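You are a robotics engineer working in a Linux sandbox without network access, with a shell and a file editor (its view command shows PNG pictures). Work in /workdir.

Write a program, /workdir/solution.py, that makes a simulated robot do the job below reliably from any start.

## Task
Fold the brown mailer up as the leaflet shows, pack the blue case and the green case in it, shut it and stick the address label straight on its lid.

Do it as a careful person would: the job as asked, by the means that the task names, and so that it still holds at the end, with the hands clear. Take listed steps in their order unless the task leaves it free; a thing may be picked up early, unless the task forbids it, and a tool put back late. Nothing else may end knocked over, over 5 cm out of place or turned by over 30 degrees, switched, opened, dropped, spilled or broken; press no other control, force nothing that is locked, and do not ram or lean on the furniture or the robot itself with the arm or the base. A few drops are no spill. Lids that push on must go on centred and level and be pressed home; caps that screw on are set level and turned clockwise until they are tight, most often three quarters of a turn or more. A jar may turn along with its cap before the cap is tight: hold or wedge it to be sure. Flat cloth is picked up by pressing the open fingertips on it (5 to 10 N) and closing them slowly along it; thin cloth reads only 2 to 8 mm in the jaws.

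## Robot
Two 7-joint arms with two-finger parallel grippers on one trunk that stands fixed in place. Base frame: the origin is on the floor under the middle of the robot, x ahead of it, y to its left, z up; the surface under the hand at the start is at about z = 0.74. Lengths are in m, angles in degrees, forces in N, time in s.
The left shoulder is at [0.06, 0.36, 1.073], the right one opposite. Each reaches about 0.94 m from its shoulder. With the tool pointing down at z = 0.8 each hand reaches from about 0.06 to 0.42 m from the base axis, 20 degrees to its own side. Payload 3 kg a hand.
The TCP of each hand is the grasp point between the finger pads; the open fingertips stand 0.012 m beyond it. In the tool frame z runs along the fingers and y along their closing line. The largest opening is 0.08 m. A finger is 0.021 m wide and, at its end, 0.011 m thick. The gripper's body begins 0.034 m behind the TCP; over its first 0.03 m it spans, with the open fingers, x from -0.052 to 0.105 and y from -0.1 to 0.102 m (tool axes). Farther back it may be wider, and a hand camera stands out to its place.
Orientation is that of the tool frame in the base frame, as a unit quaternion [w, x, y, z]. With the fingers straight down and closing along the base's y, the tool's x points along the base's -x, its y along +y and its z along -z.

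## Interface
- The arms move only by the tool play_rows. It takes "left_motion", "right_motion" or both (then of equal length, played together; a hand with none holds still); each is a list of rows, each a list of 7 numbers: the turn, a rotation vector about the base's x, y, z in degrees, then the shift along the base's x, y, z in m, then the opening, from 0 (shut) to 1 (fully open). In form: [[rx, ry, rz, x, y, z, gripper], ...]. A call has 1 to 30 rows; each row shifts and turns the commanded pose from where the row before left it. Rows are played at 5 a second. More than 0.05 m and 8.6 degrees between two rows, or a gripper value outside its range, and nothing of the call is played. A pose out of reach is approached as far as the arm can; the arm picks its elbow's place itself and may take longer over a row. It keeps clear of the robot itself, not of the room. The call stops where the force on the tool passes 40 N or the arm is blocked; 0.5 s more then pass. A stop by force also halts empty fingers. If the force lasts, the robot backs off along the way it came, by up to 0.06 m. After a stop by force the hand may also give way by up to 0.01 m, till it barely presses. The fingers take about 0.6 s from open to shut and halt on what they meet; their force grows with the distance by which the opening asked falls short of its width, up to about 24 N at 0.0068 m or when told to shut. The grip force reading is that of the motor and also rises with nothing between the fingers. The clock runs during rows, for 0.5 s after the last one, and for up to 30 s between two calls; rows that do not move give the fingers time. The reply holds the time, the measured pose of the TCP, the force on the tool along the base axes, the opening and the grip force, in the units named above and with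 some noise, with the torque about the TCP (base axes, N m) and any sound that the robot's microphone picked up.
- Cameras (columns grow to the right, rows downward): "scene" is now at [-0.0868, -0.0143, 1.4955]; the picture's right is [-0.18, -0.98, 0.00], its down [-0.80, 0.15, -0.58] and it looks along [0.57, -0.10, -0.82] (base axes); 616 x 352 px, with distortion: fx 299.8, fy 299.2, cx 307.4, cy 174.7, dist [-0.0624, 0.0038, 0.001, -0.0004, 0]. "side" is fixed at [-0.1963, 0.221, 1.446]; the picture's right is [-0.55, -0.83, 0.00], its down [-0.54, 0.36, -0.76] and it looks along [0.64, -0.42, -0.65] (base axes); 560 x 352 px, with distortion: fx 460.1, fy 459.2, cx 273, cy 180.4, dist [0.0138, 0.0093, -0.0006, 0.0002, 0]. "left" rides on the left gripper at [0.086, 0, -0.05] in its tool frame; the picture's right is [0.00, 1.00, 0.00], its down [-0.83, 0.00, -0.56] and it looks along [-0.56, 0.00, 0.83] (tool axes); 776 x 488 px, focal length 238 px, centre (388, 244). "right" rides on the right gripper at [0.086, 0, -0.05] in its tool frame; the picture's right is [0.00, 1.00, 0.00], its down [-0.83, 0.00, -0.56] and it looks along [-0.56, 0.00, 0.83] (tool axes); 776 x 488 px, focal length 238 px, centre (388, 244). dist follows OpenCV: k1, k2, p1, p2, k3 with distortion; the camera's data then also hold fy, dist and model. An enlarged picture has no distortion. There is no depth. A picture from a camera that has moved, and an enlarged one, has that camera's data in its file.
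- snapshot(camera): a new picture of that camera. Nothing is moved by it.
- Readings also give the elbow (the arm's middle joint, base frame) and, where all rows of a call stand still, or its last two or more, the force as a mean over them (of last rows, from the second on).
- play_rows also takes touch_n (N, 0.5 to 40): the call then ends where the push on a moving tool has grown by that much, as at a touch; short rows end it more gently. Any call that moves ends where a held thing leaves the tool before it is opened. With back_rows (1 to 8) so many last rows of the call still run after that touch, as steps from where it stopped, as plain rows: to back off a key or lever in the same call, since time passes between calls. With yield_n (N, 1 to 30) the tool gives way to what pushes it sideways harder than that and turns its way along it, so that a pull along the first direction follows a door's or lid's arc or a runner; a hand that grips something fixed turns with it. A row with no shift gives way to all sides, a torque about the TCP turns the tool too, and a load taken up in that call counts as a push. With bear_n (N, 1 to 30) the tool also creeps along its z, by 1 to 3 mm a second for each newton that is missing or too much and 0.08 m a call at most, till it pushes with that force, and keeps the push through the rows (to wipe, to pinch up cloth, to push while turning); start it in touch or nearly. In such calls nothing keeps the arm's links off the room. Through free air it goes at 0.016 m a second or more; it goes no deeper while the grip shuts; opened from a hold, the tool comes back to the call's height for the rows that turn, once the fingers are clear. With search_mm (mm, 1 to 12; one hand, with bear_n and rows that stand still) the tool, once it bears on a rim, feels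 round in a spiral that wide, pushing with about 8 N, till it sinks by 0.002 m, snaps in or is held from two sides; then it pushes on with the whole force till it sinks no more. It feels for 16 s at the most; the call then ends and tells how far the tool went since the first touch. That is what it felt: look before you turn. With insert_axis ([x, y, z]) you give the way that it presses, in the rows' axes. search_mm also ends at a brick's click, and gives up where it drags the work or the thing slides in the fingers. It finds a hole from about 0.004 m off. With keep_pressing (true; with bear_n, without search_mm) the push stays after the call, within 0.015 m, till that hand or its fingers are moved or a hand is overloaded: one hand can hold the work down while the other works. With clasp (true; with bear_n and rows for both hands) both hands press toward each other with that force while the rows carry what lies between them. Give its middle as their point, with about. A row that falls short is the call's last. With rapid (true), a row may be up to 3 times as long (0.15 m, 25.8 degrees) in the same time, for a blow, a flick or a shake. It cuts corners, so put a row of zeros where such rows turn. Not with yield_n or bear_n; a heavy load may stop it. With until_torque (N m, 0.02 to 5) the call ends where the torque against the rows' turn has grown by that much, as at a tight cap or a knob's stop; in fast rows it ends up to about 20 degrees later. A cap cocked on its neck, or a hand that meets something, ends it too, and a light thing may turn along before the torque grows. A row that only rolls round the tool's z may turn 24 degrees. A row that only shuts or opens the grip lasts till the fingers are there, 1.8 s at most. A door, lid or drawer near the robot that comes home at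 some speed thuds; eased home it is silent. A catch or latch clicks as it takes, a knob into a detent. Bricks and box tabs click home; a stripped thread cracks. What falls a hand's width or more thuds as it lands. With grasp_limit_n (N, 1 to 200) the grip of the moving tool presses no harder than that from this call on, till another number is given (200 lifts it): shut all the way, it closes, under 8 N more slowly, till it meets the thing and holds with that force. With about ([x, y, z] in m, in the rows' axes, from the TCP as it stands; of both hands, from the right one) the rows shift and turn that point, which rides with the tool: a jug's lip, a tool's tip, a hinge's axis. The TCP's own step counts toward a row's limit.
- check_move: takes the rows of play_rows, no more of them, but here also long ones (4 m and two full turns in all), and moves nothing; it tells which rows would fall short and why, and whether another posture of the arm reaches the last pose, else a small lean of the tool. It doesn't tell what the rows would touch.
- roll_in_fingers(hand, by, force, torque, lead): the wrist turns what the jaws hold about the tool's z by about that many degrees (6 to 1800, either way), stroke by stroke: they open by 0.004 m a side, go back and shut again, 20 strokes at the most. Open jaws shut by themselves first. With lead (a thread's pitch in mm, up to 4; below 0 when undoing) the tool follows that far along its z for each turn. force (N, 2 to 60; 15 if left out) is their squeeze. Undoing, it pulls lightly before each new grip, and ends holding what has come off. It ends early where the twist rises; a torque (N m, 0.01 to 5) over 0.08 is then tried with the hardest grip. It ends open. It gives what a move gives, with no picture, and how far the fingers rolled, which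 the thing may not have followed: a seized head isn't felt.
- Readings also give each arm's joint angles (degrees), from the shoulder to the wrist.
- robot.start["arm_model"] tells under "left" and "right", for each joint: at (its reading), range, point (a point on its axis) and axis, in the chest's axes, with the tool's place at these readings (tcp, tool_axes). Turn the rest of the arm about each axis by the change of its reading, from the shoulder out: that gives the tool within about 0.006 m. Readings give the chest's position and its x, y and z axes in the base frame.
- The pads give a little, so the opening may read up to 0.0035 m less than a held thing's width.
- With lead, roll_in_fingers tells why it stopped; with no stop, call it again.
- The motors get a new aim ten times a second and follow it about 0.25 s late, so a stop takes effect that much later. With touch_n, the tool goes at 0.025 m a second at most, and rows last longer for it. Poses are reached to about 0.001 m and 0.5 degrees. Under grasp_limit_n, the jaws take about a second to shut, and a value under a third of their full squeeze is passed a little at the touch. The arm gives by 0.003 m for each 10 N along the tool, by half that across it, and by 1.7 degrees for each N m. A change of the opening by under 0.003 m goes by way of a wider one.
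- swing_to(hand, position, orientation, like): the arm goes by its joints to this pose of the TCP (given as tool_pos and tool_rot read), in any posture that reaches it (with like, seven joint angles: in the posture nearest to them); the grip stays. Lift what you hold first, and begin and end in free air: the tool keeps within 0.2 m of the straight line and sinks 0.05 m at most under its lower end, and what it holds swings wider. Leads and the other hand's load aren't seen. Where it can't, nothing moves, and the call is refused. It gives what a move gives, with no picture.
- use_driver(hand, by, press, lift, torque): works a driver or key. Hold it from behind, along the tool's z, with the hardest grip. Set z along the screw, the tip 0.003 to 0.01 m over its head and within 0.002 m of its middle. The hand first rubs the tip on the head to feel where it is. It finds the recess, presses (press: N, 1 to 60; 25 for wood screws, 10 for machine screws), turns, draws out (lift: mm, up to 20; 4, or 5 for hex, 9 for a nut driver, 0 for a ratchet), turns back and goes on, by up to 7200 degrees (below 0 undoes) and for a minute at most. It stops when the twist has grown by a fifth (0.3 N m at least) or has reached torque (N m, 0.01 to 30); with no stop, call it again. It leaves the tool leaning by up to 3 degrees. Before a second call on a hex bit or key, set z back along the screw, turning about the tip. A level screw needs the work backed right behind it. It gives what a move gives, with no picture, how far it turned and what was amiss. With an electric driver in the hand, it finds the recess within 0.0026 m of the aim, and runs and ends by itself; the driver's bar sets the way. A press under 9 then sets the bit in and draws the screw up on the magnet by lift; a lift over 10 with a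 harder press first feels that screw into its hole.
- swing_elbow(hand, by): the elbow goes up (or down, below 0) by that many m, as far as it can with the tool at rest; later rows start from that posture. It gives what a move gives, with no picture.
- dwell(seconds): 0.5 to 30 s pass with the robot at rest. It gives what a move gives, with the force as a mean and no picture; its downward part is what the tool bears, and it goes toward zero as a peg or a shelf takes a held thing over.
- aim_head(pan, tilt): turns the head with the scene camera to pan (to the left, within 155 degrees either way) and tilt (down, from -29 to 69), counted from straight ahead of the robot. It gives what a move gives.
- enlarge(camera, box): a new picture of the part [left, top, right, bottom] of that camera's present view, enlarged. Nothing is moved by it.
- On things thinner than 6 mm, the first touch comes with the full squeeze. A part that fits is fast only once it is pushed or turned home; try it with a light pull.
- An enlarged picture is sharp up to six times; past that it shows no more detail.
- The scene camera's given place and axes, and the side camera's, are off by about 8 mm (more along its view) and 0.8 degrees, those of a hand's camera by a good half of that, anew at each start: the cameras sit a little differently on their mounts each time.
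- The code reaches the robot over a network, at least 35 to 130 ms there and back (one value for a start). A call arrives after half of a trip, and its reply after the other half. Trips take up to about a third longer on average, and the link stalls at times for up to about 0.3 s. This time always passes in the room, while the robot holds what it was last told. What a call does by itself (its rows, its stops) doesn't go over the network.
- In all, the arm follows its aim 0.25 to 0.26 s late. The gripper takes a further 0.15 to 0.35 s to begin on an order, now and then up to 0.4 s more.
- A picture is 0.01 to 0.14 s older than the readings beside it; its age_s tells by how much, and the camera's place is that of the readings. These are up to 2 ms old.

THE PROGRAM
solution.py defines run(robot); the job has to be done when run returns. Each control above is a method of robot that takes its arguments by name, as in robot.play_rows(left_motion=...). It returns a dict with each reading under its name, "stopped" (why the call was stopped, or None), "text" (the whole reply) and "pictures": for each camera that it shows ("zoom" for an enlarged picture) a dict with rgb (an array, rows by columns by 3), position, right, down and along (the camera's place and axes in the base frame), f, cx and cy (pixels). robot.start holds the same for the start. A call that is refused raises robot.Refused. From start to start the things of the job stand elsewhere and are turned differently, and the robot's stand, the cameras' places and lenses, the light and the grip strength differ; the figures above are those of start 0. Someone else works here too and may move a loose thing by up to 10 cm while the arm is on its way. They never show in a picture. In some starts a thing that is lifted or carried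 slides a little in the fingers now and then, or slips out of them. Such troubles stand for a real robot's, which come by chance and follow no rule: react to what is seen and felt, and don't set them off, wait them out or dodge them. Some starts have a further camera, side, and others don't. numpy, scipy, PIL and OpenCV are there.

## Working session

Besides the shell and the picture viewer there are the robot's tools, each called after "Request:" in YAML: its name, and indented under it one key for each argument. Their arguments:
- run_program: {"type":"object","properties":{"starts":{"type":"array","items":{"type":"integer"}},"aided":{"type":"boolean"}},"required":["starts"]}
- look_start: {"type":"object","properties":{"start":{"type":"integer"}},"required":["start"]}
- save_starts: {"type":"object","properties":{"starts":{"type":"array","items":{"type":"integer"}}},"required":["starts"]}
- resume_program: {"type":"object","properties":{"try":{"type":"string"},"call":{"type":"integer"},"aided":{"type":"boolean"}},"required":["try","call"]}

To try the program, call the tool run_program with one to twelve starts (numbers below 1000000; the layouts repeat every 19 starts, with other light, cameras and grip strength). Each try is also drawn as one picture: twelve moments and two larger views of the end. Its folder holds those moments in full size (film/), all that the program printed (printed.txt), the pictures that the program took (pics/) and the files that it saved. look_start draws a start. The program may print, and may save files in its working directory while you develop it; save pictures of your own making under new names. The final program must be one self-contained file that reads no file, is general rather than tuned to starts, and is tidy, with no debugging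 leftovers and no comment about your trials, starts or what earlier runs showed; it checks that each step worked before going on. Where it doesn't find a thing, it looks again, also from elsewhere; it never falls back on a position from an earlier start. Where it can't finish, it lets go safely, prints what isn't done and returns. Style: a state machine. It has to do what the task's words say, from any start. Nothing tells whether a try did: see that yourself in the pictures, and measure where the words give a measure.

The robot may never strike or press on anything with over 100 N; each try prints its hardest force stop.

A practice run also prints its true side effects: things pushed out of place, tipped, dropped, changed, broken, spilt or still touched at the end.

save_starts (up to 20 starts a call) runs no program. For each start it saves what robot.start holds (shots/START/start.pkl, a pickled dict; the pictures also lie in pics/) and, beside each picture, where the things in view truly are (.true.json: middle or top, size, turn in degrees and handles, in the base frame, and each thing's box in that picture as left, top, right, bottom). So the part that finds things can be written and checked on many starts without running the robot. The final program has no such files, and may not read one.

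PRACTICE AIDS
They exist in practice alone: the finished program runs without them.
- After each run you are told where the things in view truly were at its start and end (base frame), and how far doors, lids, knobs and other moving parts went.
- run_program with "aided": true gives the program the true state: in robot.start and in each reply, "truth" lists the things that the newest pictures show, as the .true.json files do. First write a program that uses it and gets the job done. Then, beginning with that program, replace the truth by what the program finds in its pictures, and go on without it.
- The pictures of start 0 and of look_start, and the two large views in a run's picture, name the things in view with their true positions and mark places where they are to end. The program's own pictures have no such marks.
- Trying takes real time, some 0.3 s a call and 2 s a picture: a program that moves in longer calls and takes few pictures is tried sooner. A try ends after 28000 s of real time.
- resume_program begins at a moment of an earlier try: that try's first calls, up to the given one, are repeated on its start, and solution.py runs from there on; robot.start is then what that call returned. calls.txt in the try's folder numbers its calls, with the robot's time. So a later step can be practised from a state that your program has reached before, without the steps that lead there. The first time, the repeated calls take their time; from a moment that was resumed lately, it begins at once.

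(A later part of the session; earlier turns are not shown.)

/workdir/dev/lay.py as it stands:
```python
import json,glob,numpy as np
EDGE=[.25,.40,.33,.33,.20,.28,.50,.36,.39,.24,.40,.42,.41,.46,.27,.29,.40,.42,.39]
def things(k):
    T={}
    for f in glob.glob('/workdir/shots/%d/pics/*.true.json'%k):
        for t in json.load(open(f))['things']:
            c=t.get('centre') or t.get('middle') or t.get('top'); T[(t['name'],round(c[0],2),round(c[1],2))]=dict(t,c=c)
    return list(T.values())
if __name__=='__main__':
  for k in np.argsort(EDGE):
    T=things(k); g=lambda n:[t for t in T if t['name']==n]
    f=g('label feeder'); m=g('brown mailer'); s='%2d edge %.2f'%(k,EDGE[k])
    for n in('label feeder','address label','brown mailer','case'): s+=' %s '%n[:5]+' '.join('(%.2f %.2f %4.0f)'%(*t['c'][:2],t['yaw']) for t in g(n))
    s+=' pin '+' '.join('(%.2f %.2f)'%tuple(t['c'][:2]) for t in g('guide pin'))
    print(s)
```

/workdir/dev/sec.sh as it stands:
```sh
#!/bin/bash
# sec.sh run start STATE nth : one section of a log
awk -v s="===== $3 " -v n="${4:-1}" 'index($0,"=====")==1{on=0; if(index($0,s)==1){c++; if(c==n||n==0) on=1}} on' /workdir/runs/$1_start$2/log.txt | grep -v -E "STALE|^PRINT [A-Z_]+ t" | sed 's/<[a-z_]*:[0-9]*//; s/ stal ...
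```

View /workdir/runs/079_start135/film.png

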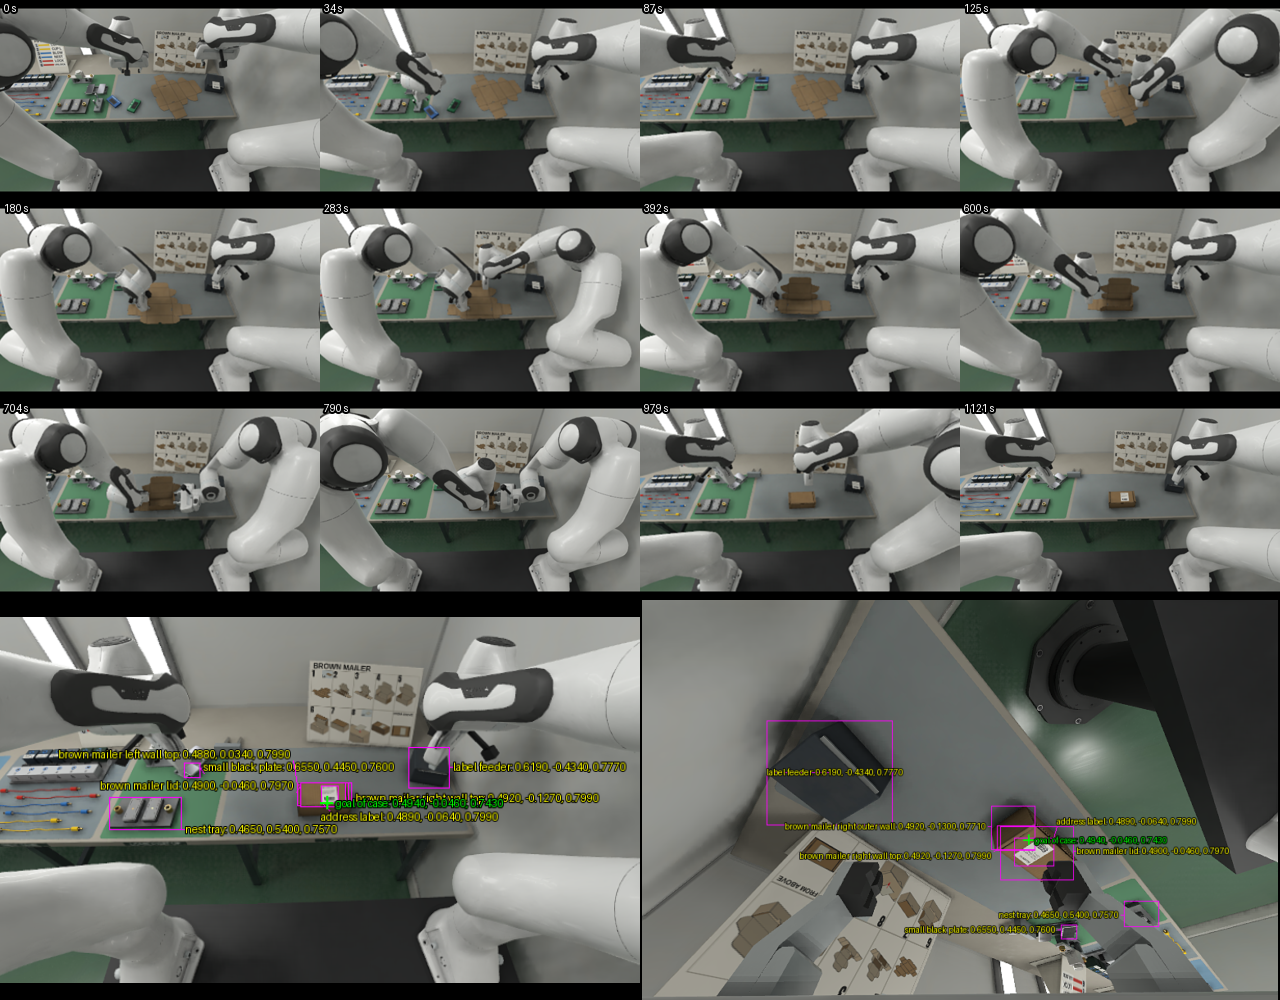

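View /workdir/runs/079_start134/film.png

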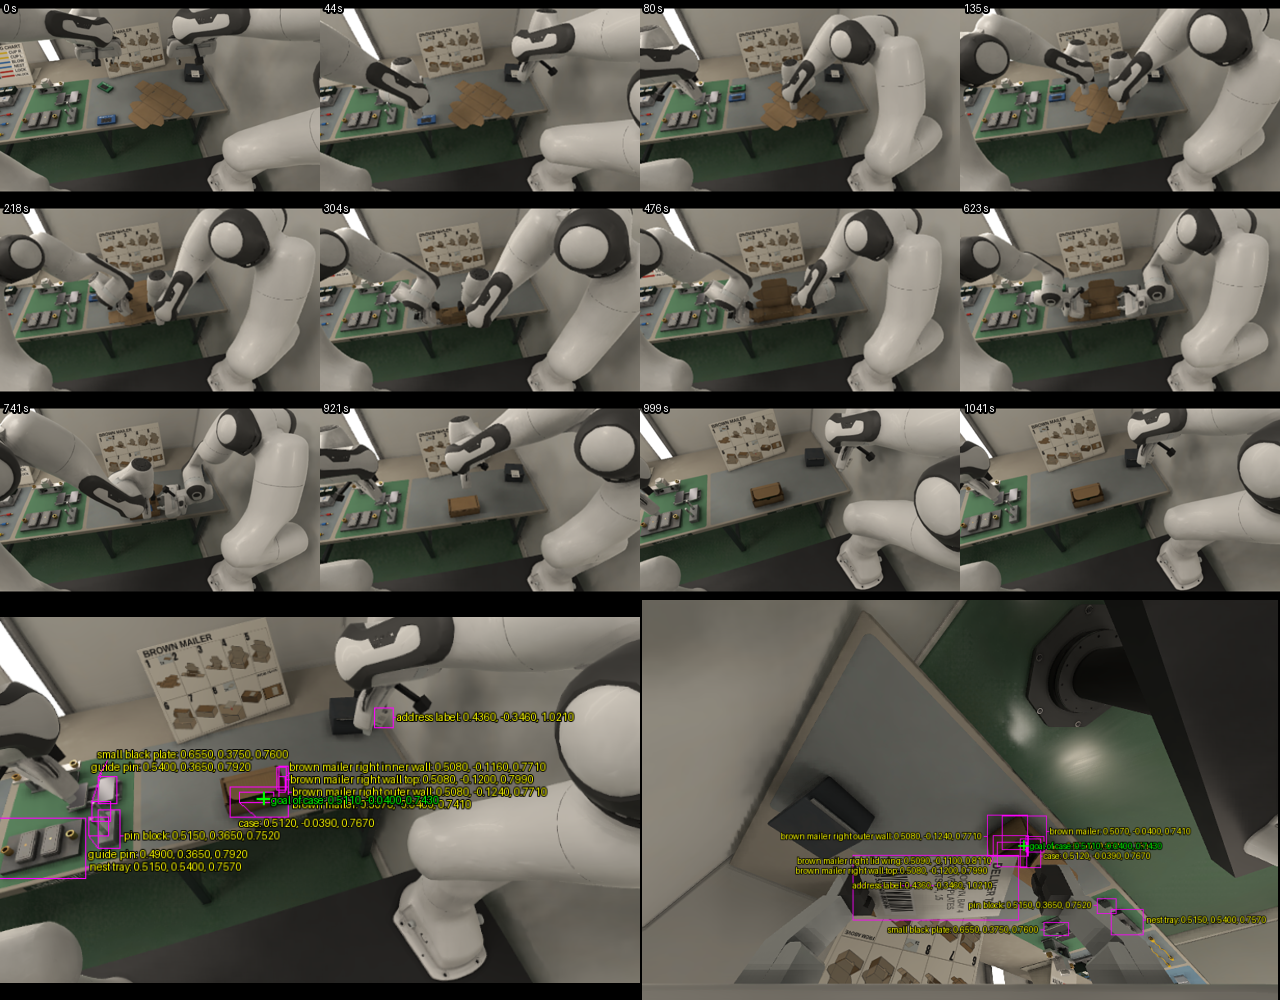

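```bash
cd /workdir/dev; ./sec.sh 079 135 CLEAR 0 230 | head -70; head -20 ../runs/079_start135/log.txt | cut -c1-200
```

```text
===== CLEAR call 7
   find_case 1 #9 m0.93 cpu0.2 ('blue',) [497.  272.4] 46.2
10 t19 go_up:1061 L p[-22 -458 281.9] F[0 1 1] w71.7
11 t22 swing_in_parts:248 L p[-31 -357 252.0] F[ 0 -1  0] w71.7 q[   0  -15   16  147    6   48 -123]
   find_case 2 #13 m0.93 cpu0.2 ('blue',) [497.4 275. ] 46.1
14 t23 take_case:1401 L p[-32 -359 251.8] F[ 0  0 -1] w71.7
   find_case 3 #16 m0.93 cpu0.2 ('blue',) [498.6 275.3] 46.1
17 t25 take_case:1402 L p[-34 -358 121.4] F[1 1 0] w71.7
   find_case 4 #19 m0.92 cpu0.2 ('blue',) [498.5 277. ] 46.2
20 t26 take_case:1404 L p[-33 -359 40.1] F[1 0 0] w71.7
21 t28 take_case:1405 L p[-34 -360 27.9] F[0 0 0] w71.7 q[   3   22    8  148  -15   11 -108] R p[198 185 283.2] F[0 0 0] w80.1 q[ -7 -28  10 154   6  54 -46] left joints allow a turn about the tool's z of: [140.0, -290.0] stopped
PRINT Trouble clearing the cases off the work place: the left hand was stopped: stopped in row 3 (left hand): the force on the tool changed by as much as was asked
22 t29 draw_off:1107 L p[-34 -360 27.9] F[0 0 0] w79.8
23 t31 draw_off:1107 L p[-34 -361 78.9] F[0 1 0] w79.8
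24 t32 draw_off:1107 L p[-34 -359 108.3] F[0 0 0] w79.8
25 t34 draw_off:1107 R p[198 185 283.1] F[1 0 0] w80.1
===== CLEAR call 25
   find_case 5 #27 m0.93 cpu0.2 ('blue',) [414.8 280.7] 42.8
28 t37 go_up:1061 L p[-35 -360 253.2] F[0 0 0] w71.8
29 t43 swing_in_parts:248 L p[12 -406 251.4] F[0 0 0] w71.8 q[ 10 -26   3 158   2  48  54]
   find_case 6 #31 m0.93 cpu0.2 ('blue',) [417.9 277.5] 43.1
32 t44 take_case:1401 L p[11 -404 251.4] F[1 0 0] w71.8
   find_case 7 #34 m0.93 cpu0.3 ('blue',) [417.8 278. ] 43.0
35 t46 take_case:1402 L p[11 -403 123.4] F[0 0 0] w71.8
   find_case 8 #37 m0.92 cpu0.2 ('blue',) [419.2 277.4] 43.0
38 t47 take_case:1404 L p[10 -402 41.9] F[-1  0  0] w71.8
39 t49 take_case:1405 L p[10 -402 15.1] F[ 0  0 -1] w71.8
40 t51 take_case:1406 L p[10 -402 15.2] F[1 0 0] w51.4
41 t52 carry:1410 L p[9 -401 42.7] F[ 0  1 -1] w51.4
42 t56 carry:1410 L p[-249 -277 28.0] F[ 0  1 -1] w51.4
43 t58 park_case:1419 L p[-248 -277 15.9] F[0 0 0] w51.4
44 t59 park_case:1420 L p[-248 -277 16.0] F[-1 -1  0] w72.5
45 t60 park_case:1421 L p[-248 -276 122.1] F[0 1 0] w72.5
   find_case 9 #47 m0.93 cpu0.2 ('blue',) [702.  245.9] 89.6
   find_case 10 #49 m0.75 cpu0.2 ('green',) [458.1 137.1] 155.2
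50 t63 go_up:1061 L p[-250 -277 252.5] F[0 1 1] w72.5
51 t66 swing_in_parts:248 L p[18 -257 251.8] F[0 0 0] w72.5 q[ 16 -10  13 142   3  47   2]
   find_case 11 #53 m0.75 cpu0.2 ('green',) [460.3 133.3] 155.3
54 t67 take_case:1401 L p[16 -253 252.8] F[0 0 1] w72.5
   find_case 12 #56 m0.75 cpu0.2 ('green',) [460.4 133.6] 155.1
57 t69 take_case:1402 L p[17 -253 124.9] F[0 1 1] w72.5
   find_case 13 #59 m0.81 cpu0.2 ('green',) [460.1 133.3] 155.2
60 t70 take_case:1404 L p[16 -253 44.7] F[1 0 1] w72.5
61 t72 take_case:1405 L p[16 -253 15.2] F[0 0 1] w72.5
62 t74 take_case:1406 L p[16 -253 15.3] F[ 0  0 -1] w51.1
63 t76 carry:1410 L p[18 -253 43.6] F[-1  1 -1] w51.1
64 t78 carry:1410 L p[-174 -302 26.4] F[ 0  0 -2] w51.1
65 t79 park_case:1419 L p[-174 -303 15.2] F[0 1 0] w51.1
66 t81 park_case:1420 L p[-174 -303 15.2] F[0 0 0] w72.3
67 t82 park_case:1421 L p[-173 -303 122.3] F[-1  0  0] w72.3
   find_case 14 #69 m0.82 cpu0.2 ('green',) [621.  243.7] 89.9
===== SURVEY call 0
1 t1 go_up:1061<rise:1064 L p[532 130 252.1] F[1 0 1] w79.9
2 t4 swing_in_parts:248<swing_into:240 L p[430 341 282.0] F[0 0 0] w79.9 q[ -7 -29  10 154   6  54 -46]
3 t5 go_up:1061<rise:1064 R p[480 -291 329.8] F[ 0 -1  0] w80.1
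4 t7 swing_in_parts:248<swing_into:240 R p[430 -339 283.1] F[0 0 0] w80.1 q[ -7 -28  10 154   6  54 -46]
   survey 0 #7 m0.79/0.69/0.89 cpu8.8 @558 -100 -161.2  mat [ 368. -514.]
PRINT SURVEY t7 #7 @558 -100 -161  
===== CLEAR call 7
   find_case 1 #9 m0.93 cpu0.2 ('blue',) [497.  272.4] 46.2
10 t19 go_up:1061<rise:1064 L p[-22 -458 281.9] F[0 1 1] w71.7
11 t22 swing_in_parts:248<swing_into:240 L p[-31 -357 252.0] F[ 0 -1  0] w71.7 q[   0  -15   16  147    6   48 -123]
   find_case 2 #13 m0.93 cpu0.2 ('blue',) [497.4 275. ] 46.1
14 t23 take_case:1401<take_case:1854 L p[-32 -359 251.8] F[ 0  0 -1] w71.7
   find_case 3 #16 m0.93 cpu0.2 ('blue',) [498.6 275.3] 46.1
17 t25 take_case:1402<take_case:1854 L p[-34 -358 121.4] F[1 1 0] w71.7
   find_case 4 #19 m0.92 cpu0.2 ('blue',) [498.5 277. ] 46.2
20 t26 take_case:1404<take_case:1854 L p[-33 -359 40.1] F[1 0 0] w71.7
21 t28 take_case:1405<take_case:1854 L p[-34 -360 27.9] F[0 0 0] w71.7 q[   3   22    8  148  -15   11 -108] R p[198 185 283.2] F[0 0 0] w80.1 q[ -7 -28  10 154   6  54 -46] left joints allow a turn a
PRINT CLEAR t28 #21 @558 -100 -161  
PRINT Trouble clearing the cases off the work place: the left hand was stopped: stopped in row 3 (left hand): the force on the tool changed by as much as was asked; the commanded pose now lies on the 
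```

```bash
cd /workdir/dev; ./sec.sh 079 134 LABEL 1 330; ./sec.sh 079 134 LABEL 2 230 | head -20; echo; ./sec.sh 079 133 LABEL 1 200; for s in 126 129 131 133 134; do echo $s; grep -n "passed its limit" ../runs/079_start$s/log.txt | grep -v PRINT | cut -c1-160; done
```

```text
===== LABEL call 729
730 t951 swing_in_parts:248 R p[19 3 186.5] F[0 0 0] w19.9 q[116  31 -71 142  44   9 100] stops so far: 3, the hardest at 40 N
   look 95 #733 m0.96 cpu0.2 @501 -41 -89.0 fw=86 bw=92 lid=90 tuck=88 lfe=93 lbe=94 low=89 lwt=95 liw=85 llw=93 rfe=90 rbe=92 row=91 rwt=96 riw=85 rlw=95
734 t952 lay_label:1627 R p[16 3 137.4] F[ 0 -1 -1] w20.0 stops so far: 3, the hardest at 40 N
   look 96 #737 m0.95 cpu0.2 @501 -42 -89.0 fw=85 bw=92 lid=90 tuck=88 lfe=93 lbe=94 low=89 lwt=95 liw=85 llw=93 rfe=90 rbe=92 row=90 rwt=96 riw=85 rlw=95
738 t958 lay_label:1630 R p[18 -5 82.5] F[0 2 4] w20.3 stops so far: 3, the hardest at 40 N
739 t960 bear:1039 R p[18 -5 83.1] F[-1  1  3] w20.4 stops so far: 3, the hardest at 40 N
740 t962 bear:1039 R p[19 -5 79.2] F[ 2 -2  8] w20.4 stops so far: 3, the hardest at 40 N
741 t963 open_to:1621 L p[-383 -64 282.6] F[0 1 0] w79.6 q[ -6 -28  10 154   6  54 -46] R p[19 -5 79.0] F[ 0 -1  3] w20.2 q[ 72  39 -43 114  41  65  93] right joints allow a turn about the tool's z of: [30.0, -360.0] stops so far: 4, the hardest at 40 N stopped in row 6 (right hand): the force on the tool passed its limit at 40 
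PRINT Trouble sticking the label on: the right hand was stopped: stopped in row 6 (right hand): the force on the tool passed its limit at 40 N 
742 t964 draw_off:1107 L p[-383 -64 282.6] F[-1  0  0] w79.6 stops so far: 4, the hardest at 40 N
743 t965 draw_off:1107 R p[19 -3 80.2] F[ 1 -1  5] w28.7 stops so far: 4, the hardest at 40 N
744 t967 draw_off:1107 R p[21 17 125.4] F[ 0 -1  0] w29.0 stops so far: 4, the hardest at 40 N
745 t968 draw_off:1107 R p[19 15 156.4] F[0 0 0] w29.0 stops so far: 4, the hardest at 40 N
===== LABEL call 745
746 t971 go_up:1061 R p[19 17 253.6] F[0 0 0] w79.8 stops so far: 4, the hardest at 40 N
747 t975 swing_in_parts:248 R p[296 -75 281.9] F[ 0  0 -1] w79.8 q[ -6 -28  10 154   6  54 -46] stops so far: 4, the hardest at 40 N
   find_stuck_label 97 #750 m0.91/0.24 cpu0.3 LOST @508 -40 -89.7 fw=85 bw=88 lid=90 tuck=88 lfe=93 lbe=94 low=90 lwt=95 liw=85 llw=93 rfe=90 rbe=92 row=90 rwt=96 riw=85 rlw=95
   find_label 98 #752 m0.10 cpu1.2 LOST
PRINT Trouble sticking the label on: the label is not in sight
753 t978 draw_off:1107 L p[-381 -75 282.6] F[0 0 1] w79.6 stops so far: 4, the hardest at 40 N
754 t979 draw_off:1107 R p[298 -78 282.1] F[ 0 -1  0] w79.8 stops so far: 4, the hardest at 40 N
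755 t980 go_up:1061 L p[-381 -75 282.6] F[ 0  0 -1] w79.6 stops so far: 4, the hardest at 40 N
756 t981 swing_in_parts:248 L p[-300 -5 282.9] F[1 0 0] w79.6 q[  2 -13  10 141   3  52 -34] stops so far: 4, the hardest at 40 N
757 t982 go_up:1061 R p[300 -79 281.6] F[1 0 0] w79.8 stops so far: 4, the hardest at 40 N
758 t984 swing_in_parts:248 R p[220 -8 282.1] F[1 0 1] w79.8 q[  2 -13  10 141   3  52 -35] stops so far: 4, the hardest at 40 N
759 t985 turn_head:775 stops so far: 4, the hardest at 40 N
   look 99 #763 m0.83 cpu0.2 @507 -40 -90.2 fw=85 bw=88 lid=89 tuck=88 lfe=93 lbe=94 low=90 lwt=95 liw=85 llw=93 rfe=90 rbe=92 row=90 rwt=96 riw=85 rlw=95

===== LABEL call 745
746 t972 swing_in_parts:248 R p[15 4 187.9] F[0 1 0] w0.2 q[128  68 -83 141  56  39 100] stops so far: 1, the hardest at 40 N
   look 97 #749 m0.92 cpu0.2 @485 -100 -90.2 fw=85 bw=92 lid=89 tuck=88 lfe=93 lbe=94 low=90 lwt=95 liw=85 llw=96 rfe=93 rbe=92 row=89 rwt=94 riw=85 rlw=96
750 t974 lay_label:1627 R p[15 3 135.5] F[0 0 0] w0.2 stops so far: 1, the hardest at 40 N
   look 98 #753 m0.93 cpu0.2 @485 -100 -90.4 fw=85 bw=93 lid=89 tuck=88 lfe=93 lbe=94 low=89 lwt=95 liw=85 llw=96 rfe=93 rbe=92 row=89 rwt=94 riw=85 rlw=96
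754 t979 lay_label:1630 R p[15 -6 80.4] F[0 0 0] w0.2 stops so far: 1, the hardest at 40 N
755 t981 bear:1039 R p[14 -7 76.7] F[0 0 1] w0.2 stops so far: 1, the hardest at 40 N
756 t983 bear:1039 R p[15 -7 75.9] F[ 1 -2  6] w0.2 stops so far: 1, the hardest at 40 N
757 t985 open_to:1621 R p[15 -2 75.9] F[-1  1  8] w2.5 stops so far: 1, the hardest at 40 N
758 t987 open_to:1621 R p[15 -1 77.7] F[ 0 -1  6] w10.1 stops so far: 1, the hardest at 40 N
759 t988 open_to:1621 R p[13 -3 77.8] F[ 3 -1  9] w15.6 stops so far: 1, the hardest at 40 N
760 t989 open_to:1621 R p[14 -5 79.4] F[-1  1  9] w21.3 stops so far: 1, the hardest at 40 N
761 t991 open_to:1621 R p[13 -9 80.7] F[ 1 -1 11] w29.3 stops so far: 1, the hardest at 40 N
762 t992 open_to:1621 R p[15 -13 82.7] F[ 0  2 10] w37.8 stops so far: 1, the hardest at 40 N
763 t993 open_to:1621 R p[13 -18 84.5] F[-1  1 11] w47.4 stops so far: 1, the hardest at 40 N
764 t994 open_to:1621 R p[15 -24 86.2] F[0 3 9] w60.6 stops so far: 1, the hardest at 40 N
765 t996 lay_label:1638 R p[16 -25 122.6] F[0 1 0] w60.5 stops so far: 1, the hardest at 40 N
766 t998 go_up:1061 R p[16 -24 251.1] F[0 0 0] w79.8 stops so far: 1, the hardest at 40 N
767 t1002 swing_in_parts:248 R p[240 -54 282.3] F[0 0 0] w79.8 q[ -7 -28  10 154   6  54 -47] stops so far: 1, the hardest at 40 N
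PRINT label [19.   5.5] -1.0 rise 3.4
   find_stuck_label 99 #770 m0.97/0.90 cpu0.2 @490 -102 -91.3 fw=85 bw=85 lid=89 tuck=88 lfe=93 lbe=94 low=90 lwt=95 liw=85 llw=96 rfe=93 rbe=92 row=90 rwt=94 riw=85 rlw=96 rise 3.4 () [ 494.6 -120.8]
126
362:427 t569 draw:1161<make_room:1909 L p[-122 -2 15.8] F[ 1 -1  2] w53.9 q[ 14  28  11 137 -20  15 -49] R p[355 -27 281.1] F[0 0 0] w79.9 q[ -8 -28  11 154   7
129
57:68 t86 drag:1669<arrange:1892 L p[650 113 280.6] F[0 0 0] w79.5 q[ -9 -29  12 154   7  54 -48] R p[109 45 15.6] F[0 0 1] w4.0 q[ 15  23   4 149 -11   8 -60] 
131
76:95 t134 drag:1669<arrange:1897 L p[-77 109 14.7] F[0 1 0] w0.0 q[ 16  38  13 118 -19  26 -46] R p[62 -51 15.5] F[0 0 0] w8.4 q[ 13  31  10 132 -17  18 -52] l
133
74:89 t123 drag:1669<arrange:1897 L p[40 139 14.9] F[0 0 1] w0.0 q[ 22  30  13 135 -23  17 -35] R p[-100 -17 15.4] F[-1  0  3] w0.0 q[ 34  20   2 159 -23   2 -3
134
72:87 t114 drag:1669<arrange:1897 L p[114 90 15.6] F[0 1 3] w0.0 q[ 18  42  12 109 -16  30 -49] R p[-90 42 15.4] F[0 1 1] w0.0 q[ 17  28  10 138 -18  15 -47] le
81:100 t133 drag:1669<arrange:1897 L p[53 116 15.5] F[0 0 2] w0.0 q[ 17  43  13 107 -17  32 -48] R p[-89 -39 16.0] F[0 2 1] w0.0 q[ 17  28  10 139 -18  14 -46] 
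361:430 t576 draw:1161<make_room:1909 L p[-134 -1 14.8] F[0 1 0] w53.6 q[ 13  29  12 137 -22  16 -45] R p[333 -61 281.4] F[-1  0  0] w80.0 q[ -8 -28  11 154   6
619:741 t963 open_to:1621<lay_label:1635 L p[-383 -64 282.6] F[0 1 0] w79.6 q[ -6 -28  10 154   6  54 -46] R p[19 -5 79.0] F[ 0 -1  3] w20.2 q[ 72  39 -43 114  
```

```bash
cd /workdir/dev; ./sec.sh 079 134 PEEL 1 200; echo; ./sec.sh 079 133 PEEL 1 200; cat shape.py; for r in 070 077 079; do for d in ../runs/${r}_start*; do s=${d##*start}; echo -n "$s: "; ./sec.sh $r $s PEEL 0 300 | grep "take_label" | sed 's/.* w\([0-9.]*\).*/\1/' | tr '\n' ' '; echo; done; done
```

```text
===== PEEL call 706
707 t908 let_go:1148 L p[-114 -25 82.1] F[ 0 -1  0] w52.0 stops so far: 3, the hardest at 40 N
708 t910 go_up:1061 L p[-112 -25 241.4] F[0 0 0] w79.6 stops so far: 3, the hardest at 40 N
709 t913 swing_in_parts:248 L p[-383 -68 282.7] F[0 0 1] w79.6 q[ -6 -28  10 154   6  54 -46] stops so far: 3, the hardest at 40 N
   find_label 91 #711 m0.90 cpu1.4 () [ 675.2 -397.7] -103.0
712 t921 go_up:1061 R p[14 -22 249.3] F[0 0 0] w59.4 stops so far: 3, the hardest at 40 N
713 t925 swing_in_parts:248 R p[351 144 154.0] F[2 1 0] w59.4 q[ 28  22 -23 134  43  -3  68] stops so far: 3, the hardest at 40 N
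   find_label 92 #715 m0.91 cpu1.4 () [ 674.9 -398.3] -102.7
716 t927 take_label:1599 R p[351 143 119.4] F[0 1 0] w59.4 stops so far: 3, the hardest at 40 N
   find_label 93 #718 m0.72 cpu1.4 () [ 675.3 -399.9] -102.8
719 t931 take_label:1601 R p[356 158 84.3] F[0 0 1] w59.4 stops so far: 3, the hardest at 40 N
720 t932 take_label:1603 R p[356 158 84.4] F[-1  1 -1] w43.7 stops so far: 3, the hardest at 40 N
721 t933 take_label:1603 R p[356 154 88.7] F[-1  0 -1] w29.6 stops so far: 3, the hardest at 40 N
722 t934 take_label:1603 R p[355 152 90.1] F[0 1 1] w19.6 stops so far: 3, the hardest at 40 N
723 t935 take_label:1603 R p[355 151 90.8] F[ 0  0 -1] w19.5 stops so far: 3, the hardest at 40 N
724 t938 take_label:1605 R p[357 161 151.8] F[0 0 0] w19.5 stops so far: 3, the hardest at 40 N
725 t939 take_label:1606 R p[318 161 181.2] F[0 0 0] w19.6 stops so far: 3, the hardest at 40 N
726 t940 go_up:1061 R p[318 161 181.3] F[0 0 0] w19.9 stops so far: 3, the hardest at 40 N
727 t944 swing_in_parts:248 R p[297 -73 281.5] F[0 0 0] w20.0 q[ -8 -28  11 154   6  54 -47] stops so far: 3, the hardest at 40 N
   find_label 94 #729 m0.07 cpu1.3 LOST

===== PEEL call 722
723 t925 let_go:1148 L p[-112 -23 83.3] F[0 1 0] w51.9 stops so far: 1, the hardest at 40 N
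724 t927 go_up:1061 L p[-113 -25 245.1] F[ 0 -1  0] w79.6 stops so far: 1, the hardest at 40 N
725 t930 swing_in_parts:248 L p[-442 -55 281.6] F[0 0 0] w79.6 q[ -7 -28  10 155   6  54 -46] stops so far: 1, the hardest at 40 N
   find_label 93 #727 m0.91 cpu1.2 () [ 455.7 -489.4] -77.7
728 t938 go_up:1061 R p[17 -21 250.7] F[0 0 0] w59.6 stops so far: 1, the hardest at 40 N
729 t943 swing_in_parts:248 R p[381 -57 152.7] F[0 0 1] w59.6 q[ 94  37 -90 160 128  20 -28] stops so far: 1, the hardest at 40 N
   find_label 94 #731 m0.91 cpu1.2 () [ 456.7 -491. ] -77.9
732 t945 take_label:1599 R p[382 -56 117.5] F[0 0 1] w59.6 stops so far: 1, the hardest at 40 N
   find_label 95 #734 m0.91 cpu1.4 () [ 456.2 -490. ] -77.6
735 t948 take_label:1601 R p[388 -41 81.7] F[0 0 0] w59.6 stops so far: 1, the hardest at 40 N
736 t950 take_label:1603 R p[388 -41 81.7] F[0 0 0] w43.9 stops so far: 1, the hardest at 40 N
737 t951 take_label:1603 R p[389 -45 86.7] F[ 0 -3  1] w30.2 stops so far: 1, the hardest at 40 N
738 t952 take_label:1603 R p[389 -47 90.4] F[1 1 0] w16.2 stops so far: 1, the hardest at 40 N
739 t954 take_label:1603 R p[387 -48 90.9] F[0 0 0] w0.6 stops so far: 1, the hardest at 40 N
740 t957 take_label:1605 R p[385 -39 152.3] F[1 0 0] w0.6 stops so far: 1, the hardest at 40 N
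741 t958 take_label:1606 R p[348 -39 180.2] F[0 1 0] w0.6 stops so far: 1, the hardest at 40 N
742 t959 go_up:1061 R p[348 -39 180.3] F[0 1 0] w0.6 stops so far: 1, the hardest at 40 N
743 t964 swing_in_parts:248 R p[239 -54 282.1] F[0 0 0] w0.6 q[ -8 -28  11 154   6  54 -47] stops so far: 1, the hardest at 40 N
   find_label 96 #745 m0.00 cpu1.2 LOST


# ---------------------------------------------------------------- the mailer (mm; x along the base, y toward the lid)

CARD = 3.0
HINGE_Z = CARD / 2
WALL_Y = 45.6        # front and back creases
WALL = 58.0          # height of the walls
RIM_Z = WALL + CARD
EAR_X = 80.0
SIDE_X = 83.2        # creases of the outer side walls
FLAP_X = 204.5       # ends of the side flaps
LID = 87.6
WING_X = 72.0
TUCK_Y = WALL_Y + WALL + LID
TUCK = 50.8
MIDDLE = (0, 30, 0)  # the flat blank needs least room when it turns about this point

LABEL_X = 19.0       # the label's place on the lid
LABEL_THIRD = 22.0   # the label bends at its thirds
FEEDER_Z = 75.0


@dataclass
class Flap:
    """A flap of the flat blank: a point of its crease, where it points, its length, and the angles that raising it leaves."""
    crease: np.ndarray
    outward: np.ndarray
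    length: float
    raised: dict

    def at(self, out, up):
        return self.crease + self.outward * out + UP * up


FRONT_WALL = Flap(vec(60, -WALL_Y, 0), FRONT, WALL, {"front wall": 35})
TUCK_FLAP = Flap(vec(37, TUCK_Y, 0), BACK, TUCK, {"tuck flap": 38, "lid": 0, "back wall": 0})
SIDE_FLAP = Flap(vec(FLAP_X - 60, 0, 0), OUTWARD, 63, {"outer wall": 0, "wall top": 15, "inner wall": 20})
SIDE_PARTS = tuple(SIDE_FLAP.raised)
CASES = ("blue", "green")
CASE_SIZE = (98.0, 52.0, 16.0)
100: 
101: 
102: 
103: 
104: 
105: 
106: 
107: 
108: 
109: 
110: 
111: 
112: 60.1 60.1 43.8 30.1 15.9 0.4 0.4 0.4 
113: 60.4 60.4 44.4 30.5 15.5 0.5 0.5 0.5 
114: 59.9 59.9 44.3 30.1 16.0 0.4 0.4 0.4 
115: 59.9 59.9 44.0 30.1 15.8 0.5 0.5 0.5 
116: 59.5 59.5 44.1 29.7 16.0 0.3 0.3 0.3 
117: 59.9 59.9 43.8 31.3 16.1 0.5 0.5 0.5 
118: 60.0 60.0 44.0 30.2 16.1 0.6 0.6 0.6 
119: 59.7 59.7 44.1 31.2 16.6 1.6 0.4 0.4 
120: 59.8 59.8 43.9 29.9 16.0 0.3 0.3 0.3 
121: 60.8 60.8 44.8 30.0 16.0 0.4 0.4 0.4 
122: 60.3 60.3 44.4 30.3 16.3 0.4 0.4 0.4 
123: 60.3 60.3 44.2 30.0 16.3 0.6 0.6 0.6 
124: 59.9 59.9 44.2 30.7 15.4 0.4 0.4 0.4 
125: 60.3 60.3 44.4 30.2 16.4 0.5 0.5 0.5 
126: 59.8 59.8 43.8 30.2 16.0 0.7 0.7 0.7 
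127: 59.9 59.9 44.0 30.2 16.0 0.6 0.6 0.6 
128: 60.0 60.0 44.2 30.3 16.3 0.5 0.5 0.5 
129: 60.3 60.3 44.4 30.0 15.8 0.6 0.6 0.6 
130: 59.4 59.4 43.4 29.3 15.7 0.3 0.3 0.3 
131: 60.3 60.3 43.9 30.0 16.4 0.4 0.4 0.4 
132: 60.2 60.2 44.1 30.2 16.3 0.6 0.6 0.6 
133: 59.6 59.6 43.9 30.2 16.2 0.6 0.6 0.6 
134: 59.4 59.4 43.7 29.6 19.6 19.5 19.5 19.6 
135: 59.5 59.5 44.3 30.3 16.7 0.4 0.4 0.4 
```

```bash
cd /workdir/dev; ls ../runs/079_start134/pics | tail -80 | head -50 | tr '\n' ' '; cat lk.py; sed -n '715,745p' ../runs/079_start134/calls.txt | cut -c1-260
```

```text
816_scene.json 816_scene.png 817_left.json 817_left.png 818_right.json 818_right.png 819_zoom.json 819_zoom.png 822_left.json 822_left.png 823_right.json 823_right.png 824_zoom.json 824_zoom.png 825_right.json 825_right.png 826_zoom.json 826_zoom.png 834_scene.json 834_scene.png 835_left.json 835_left.png 836_right.json 836_right.png 837_zoom.json 837_zoom.png 840_left.json 840_left.png 841_right.json 841_right.png 842_zoom.json 842_zoom.png 843_right.json 843_right.png 844_zoom.json 844_zoom.png 852_scene.json 852_scene.png 853_left.json 853_left.png 854_right.json 854_right.png 855_zoom.json 855_zoom.png 858_left.json 858_left.png 859_right.json 859_right.png 860_zoom.json 860_zoom.png """lk.py run start look[,look..] [cams] : pictures of looks"""
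import sys,glob,pickle,cv2,numpy as np
def files(d):
    calls=[int(l.split()[0]) for l in open(d+'/calls.txt') if l.split()[-1] in('snapshot','enlarge')]
    F=sorted((f for f in glob.glob(d+'/pics/*.png') if '/000_' not in f),key=lambda f:int(f.split('/')[-1].split('_')[0]))
    if len(F)!=len(calls): print('mismatch',len(F),len(calls))
    return dict(zip(calls,F))
if __name__=='__main__':
    d='/workdir/runs/%s_start%s'%tuple(sys.argv[1:3]); d=d if glob.glob(d+'/pics/*.png') else '/workdir/data/%s/%s'%(sys.argv[1],d.split('/')[-1]); M=files(d); L=pickle.load(open(d+'/looks.pkl','rb'))['looks']; cams=sys.argv[4].split(',') if len(sys.argv)>4 else('left','right','zoom','scene')
    ims=[]
    for i in map(int,sys.argv[3].split(',')):
        for n,c in L[i]['pics']:
            if c in cams:
                im=cv2.resize(cv2.imread(M[n]),(660,415)); im=(255*(im/max(60,np.percentile(im,99))).clip(0,1)**.8).astype('u1'); cv2.putText(im,'%d %s'%(i,M[n].split('/')[-1]),(4,16),0,.5,(0,255,255),1); ims.append(im)
    k=min(3,len(ims)) if len(ims)!=4 else 2; ims+=[ims[0]*0]*(-len(ims)%k); cv2.imwrite('/tmp/m.png',np.vstack([np.hstack(ims[i:i+k]) for i in range(0,len(ims),k)]))
715 924.9 s enlarge
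716 927.2 s play_rows
717 927.2 s snapshot
718 927.3 s enlarge
719 930.6 s play_rows
720 931.8 s play_rows
721 932.7 s play_rows
722 934.3 s play_rows
723 935.2 s play_rows
724 938.4 s play_rows
725 939.3 s play_rows
726 940.3 s play_rows
727 944.1 s swing_to
728 944.1 s snapshot
729 944.2 s enlarge
730 950.6 s swing_to
731 950.7 s snapshot
732 950.7 s snapshot
733 950.8 s enlarge
734 952.5 s play_rows
735 952.5 s snapshot
736 952.6 s snapshot
737 952.6 s enlarge
738 958.1 s play_rows
739 960.1 s play_rows
740 961.7 s play_rows
741 963.2 s play_rows
742 964.2 s play_rows
743 965.3 s play_rows
744 967.1 s play_rows
745 968.4 s play_rows
```

```bash
cd /workdir/dev; python lk.py 079 134 93,94,96 right,zoom; cp /tmp/m.png /tmp/a.png; python lk.py 079 133 95,96,98 right,zoom; cp /tmp/m.png /tmp/b.png
```

```text
(no output)
```

View /tmp/a.png

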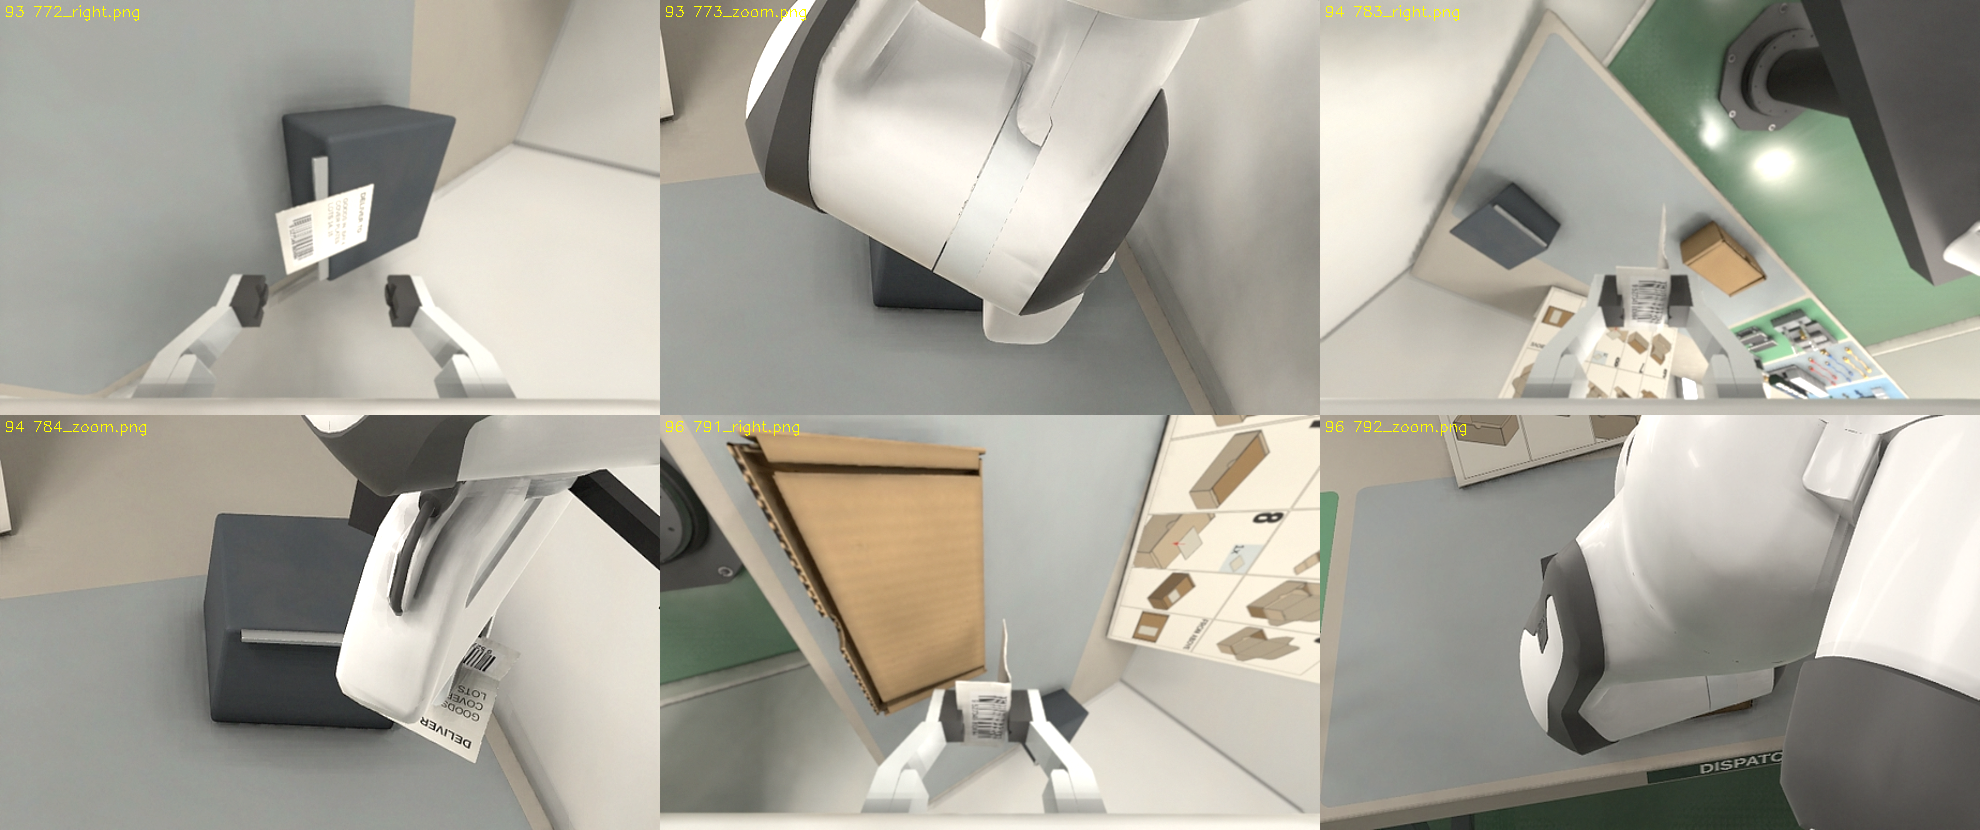

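View /tmp/b.png

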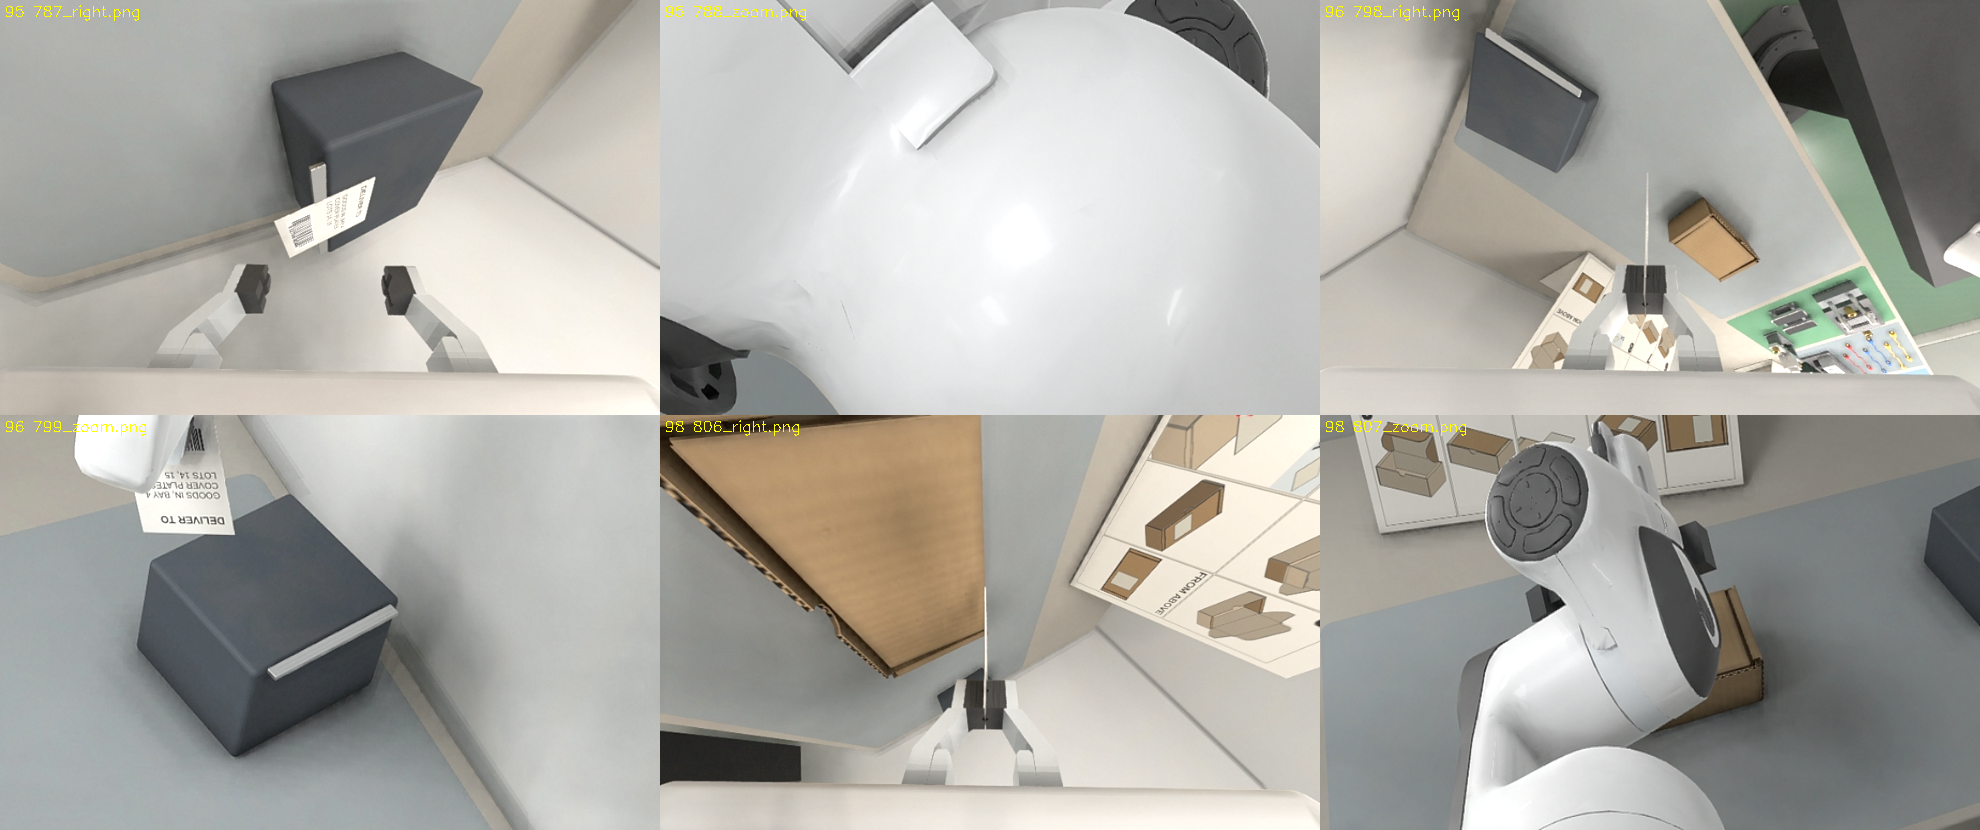

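```bash
cd /workdir/dev; python lk.py 079 135 4,5,7,8,9,10 left,zoom; cat obst.py; grep -n "teach\|pin" ../runs/079_start135/printed.txt | head
```

```text
"""obstacle boxes of a layout; needs core+kin"""
from lay import things
import numpy as np
def boxes(k,right=None,front=None):
    B=[]
    for t in things(k):
        n=t['name']
        if n.startswith(('brown','case','address','guide pin','pin block')) or 'size' not in t or 'foot_top_z' not in t: continue
        z0,z1=t['foot_top_z']; y=np.radians(t['yaw']); R=np.array([[np.cos(y),-np.sin(y),0],[np.sin(y),np.cos(y),0],[0,0,1]]); c=np.r_[t['c'][:2],(z0+z1)/2]; h=np.r_[t['size'][:2],z1-z0]/2
        if n=='leaflet': continue
        if n=='label feeder': h[2]+=.001
        B.append((n,c,R,h))
    if not any(b[0]=='label feeder' for b in B):
        t=[t for t in things(k) if t['name']=='address label'][0]; y=np.radians(t['yaw']); R=np.array([[np.cos(y),-np.sin(y),0],[np.sin(y),np.cos(y),0],[0,0,1]]); B.append(('label feeder',np.r_[t['c'][:2],.7775]+R[:,1]*.05,R,np.array([.06,.059,.0385])))
    a=np.radians(27); R=np.array([[np.cos(a),0,np.sin(a)],[0,1,0],[-np.sin(a),0,np.cos(a)]]); B.append(('leaflet',np.array([front+.38,right+.44,.74])+R[:,2]*.149,R,np.array([.002,.29,.149])))
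    P=[t['c'] for t in things(k) if t['name']=='guide pin']
    if len(P)<2: P=[(front+d,right+.879) for d in(.07,.12)]
    for p in P: B.append(('pin',np.r_[p[:2],.79],np.eye(3),np.array([.006,.006,.049])))
    return B
def clearance(B,C,r):
    out={}
    for n,c,R,h in B:
        d=abs((C-c)@R)-h; g=(np.linalg.norm(np.maximum(d,0),axis=1)+np.minimum(d.max(1),0)-r)*1000; i=g.argmin()
        if n not in out or g[i]<out[n][0]: out[n]=(g[i],i)
    return out
ROD=['upper','elbow','fore','bulge','wrist','l6','l7','body','cam']
```

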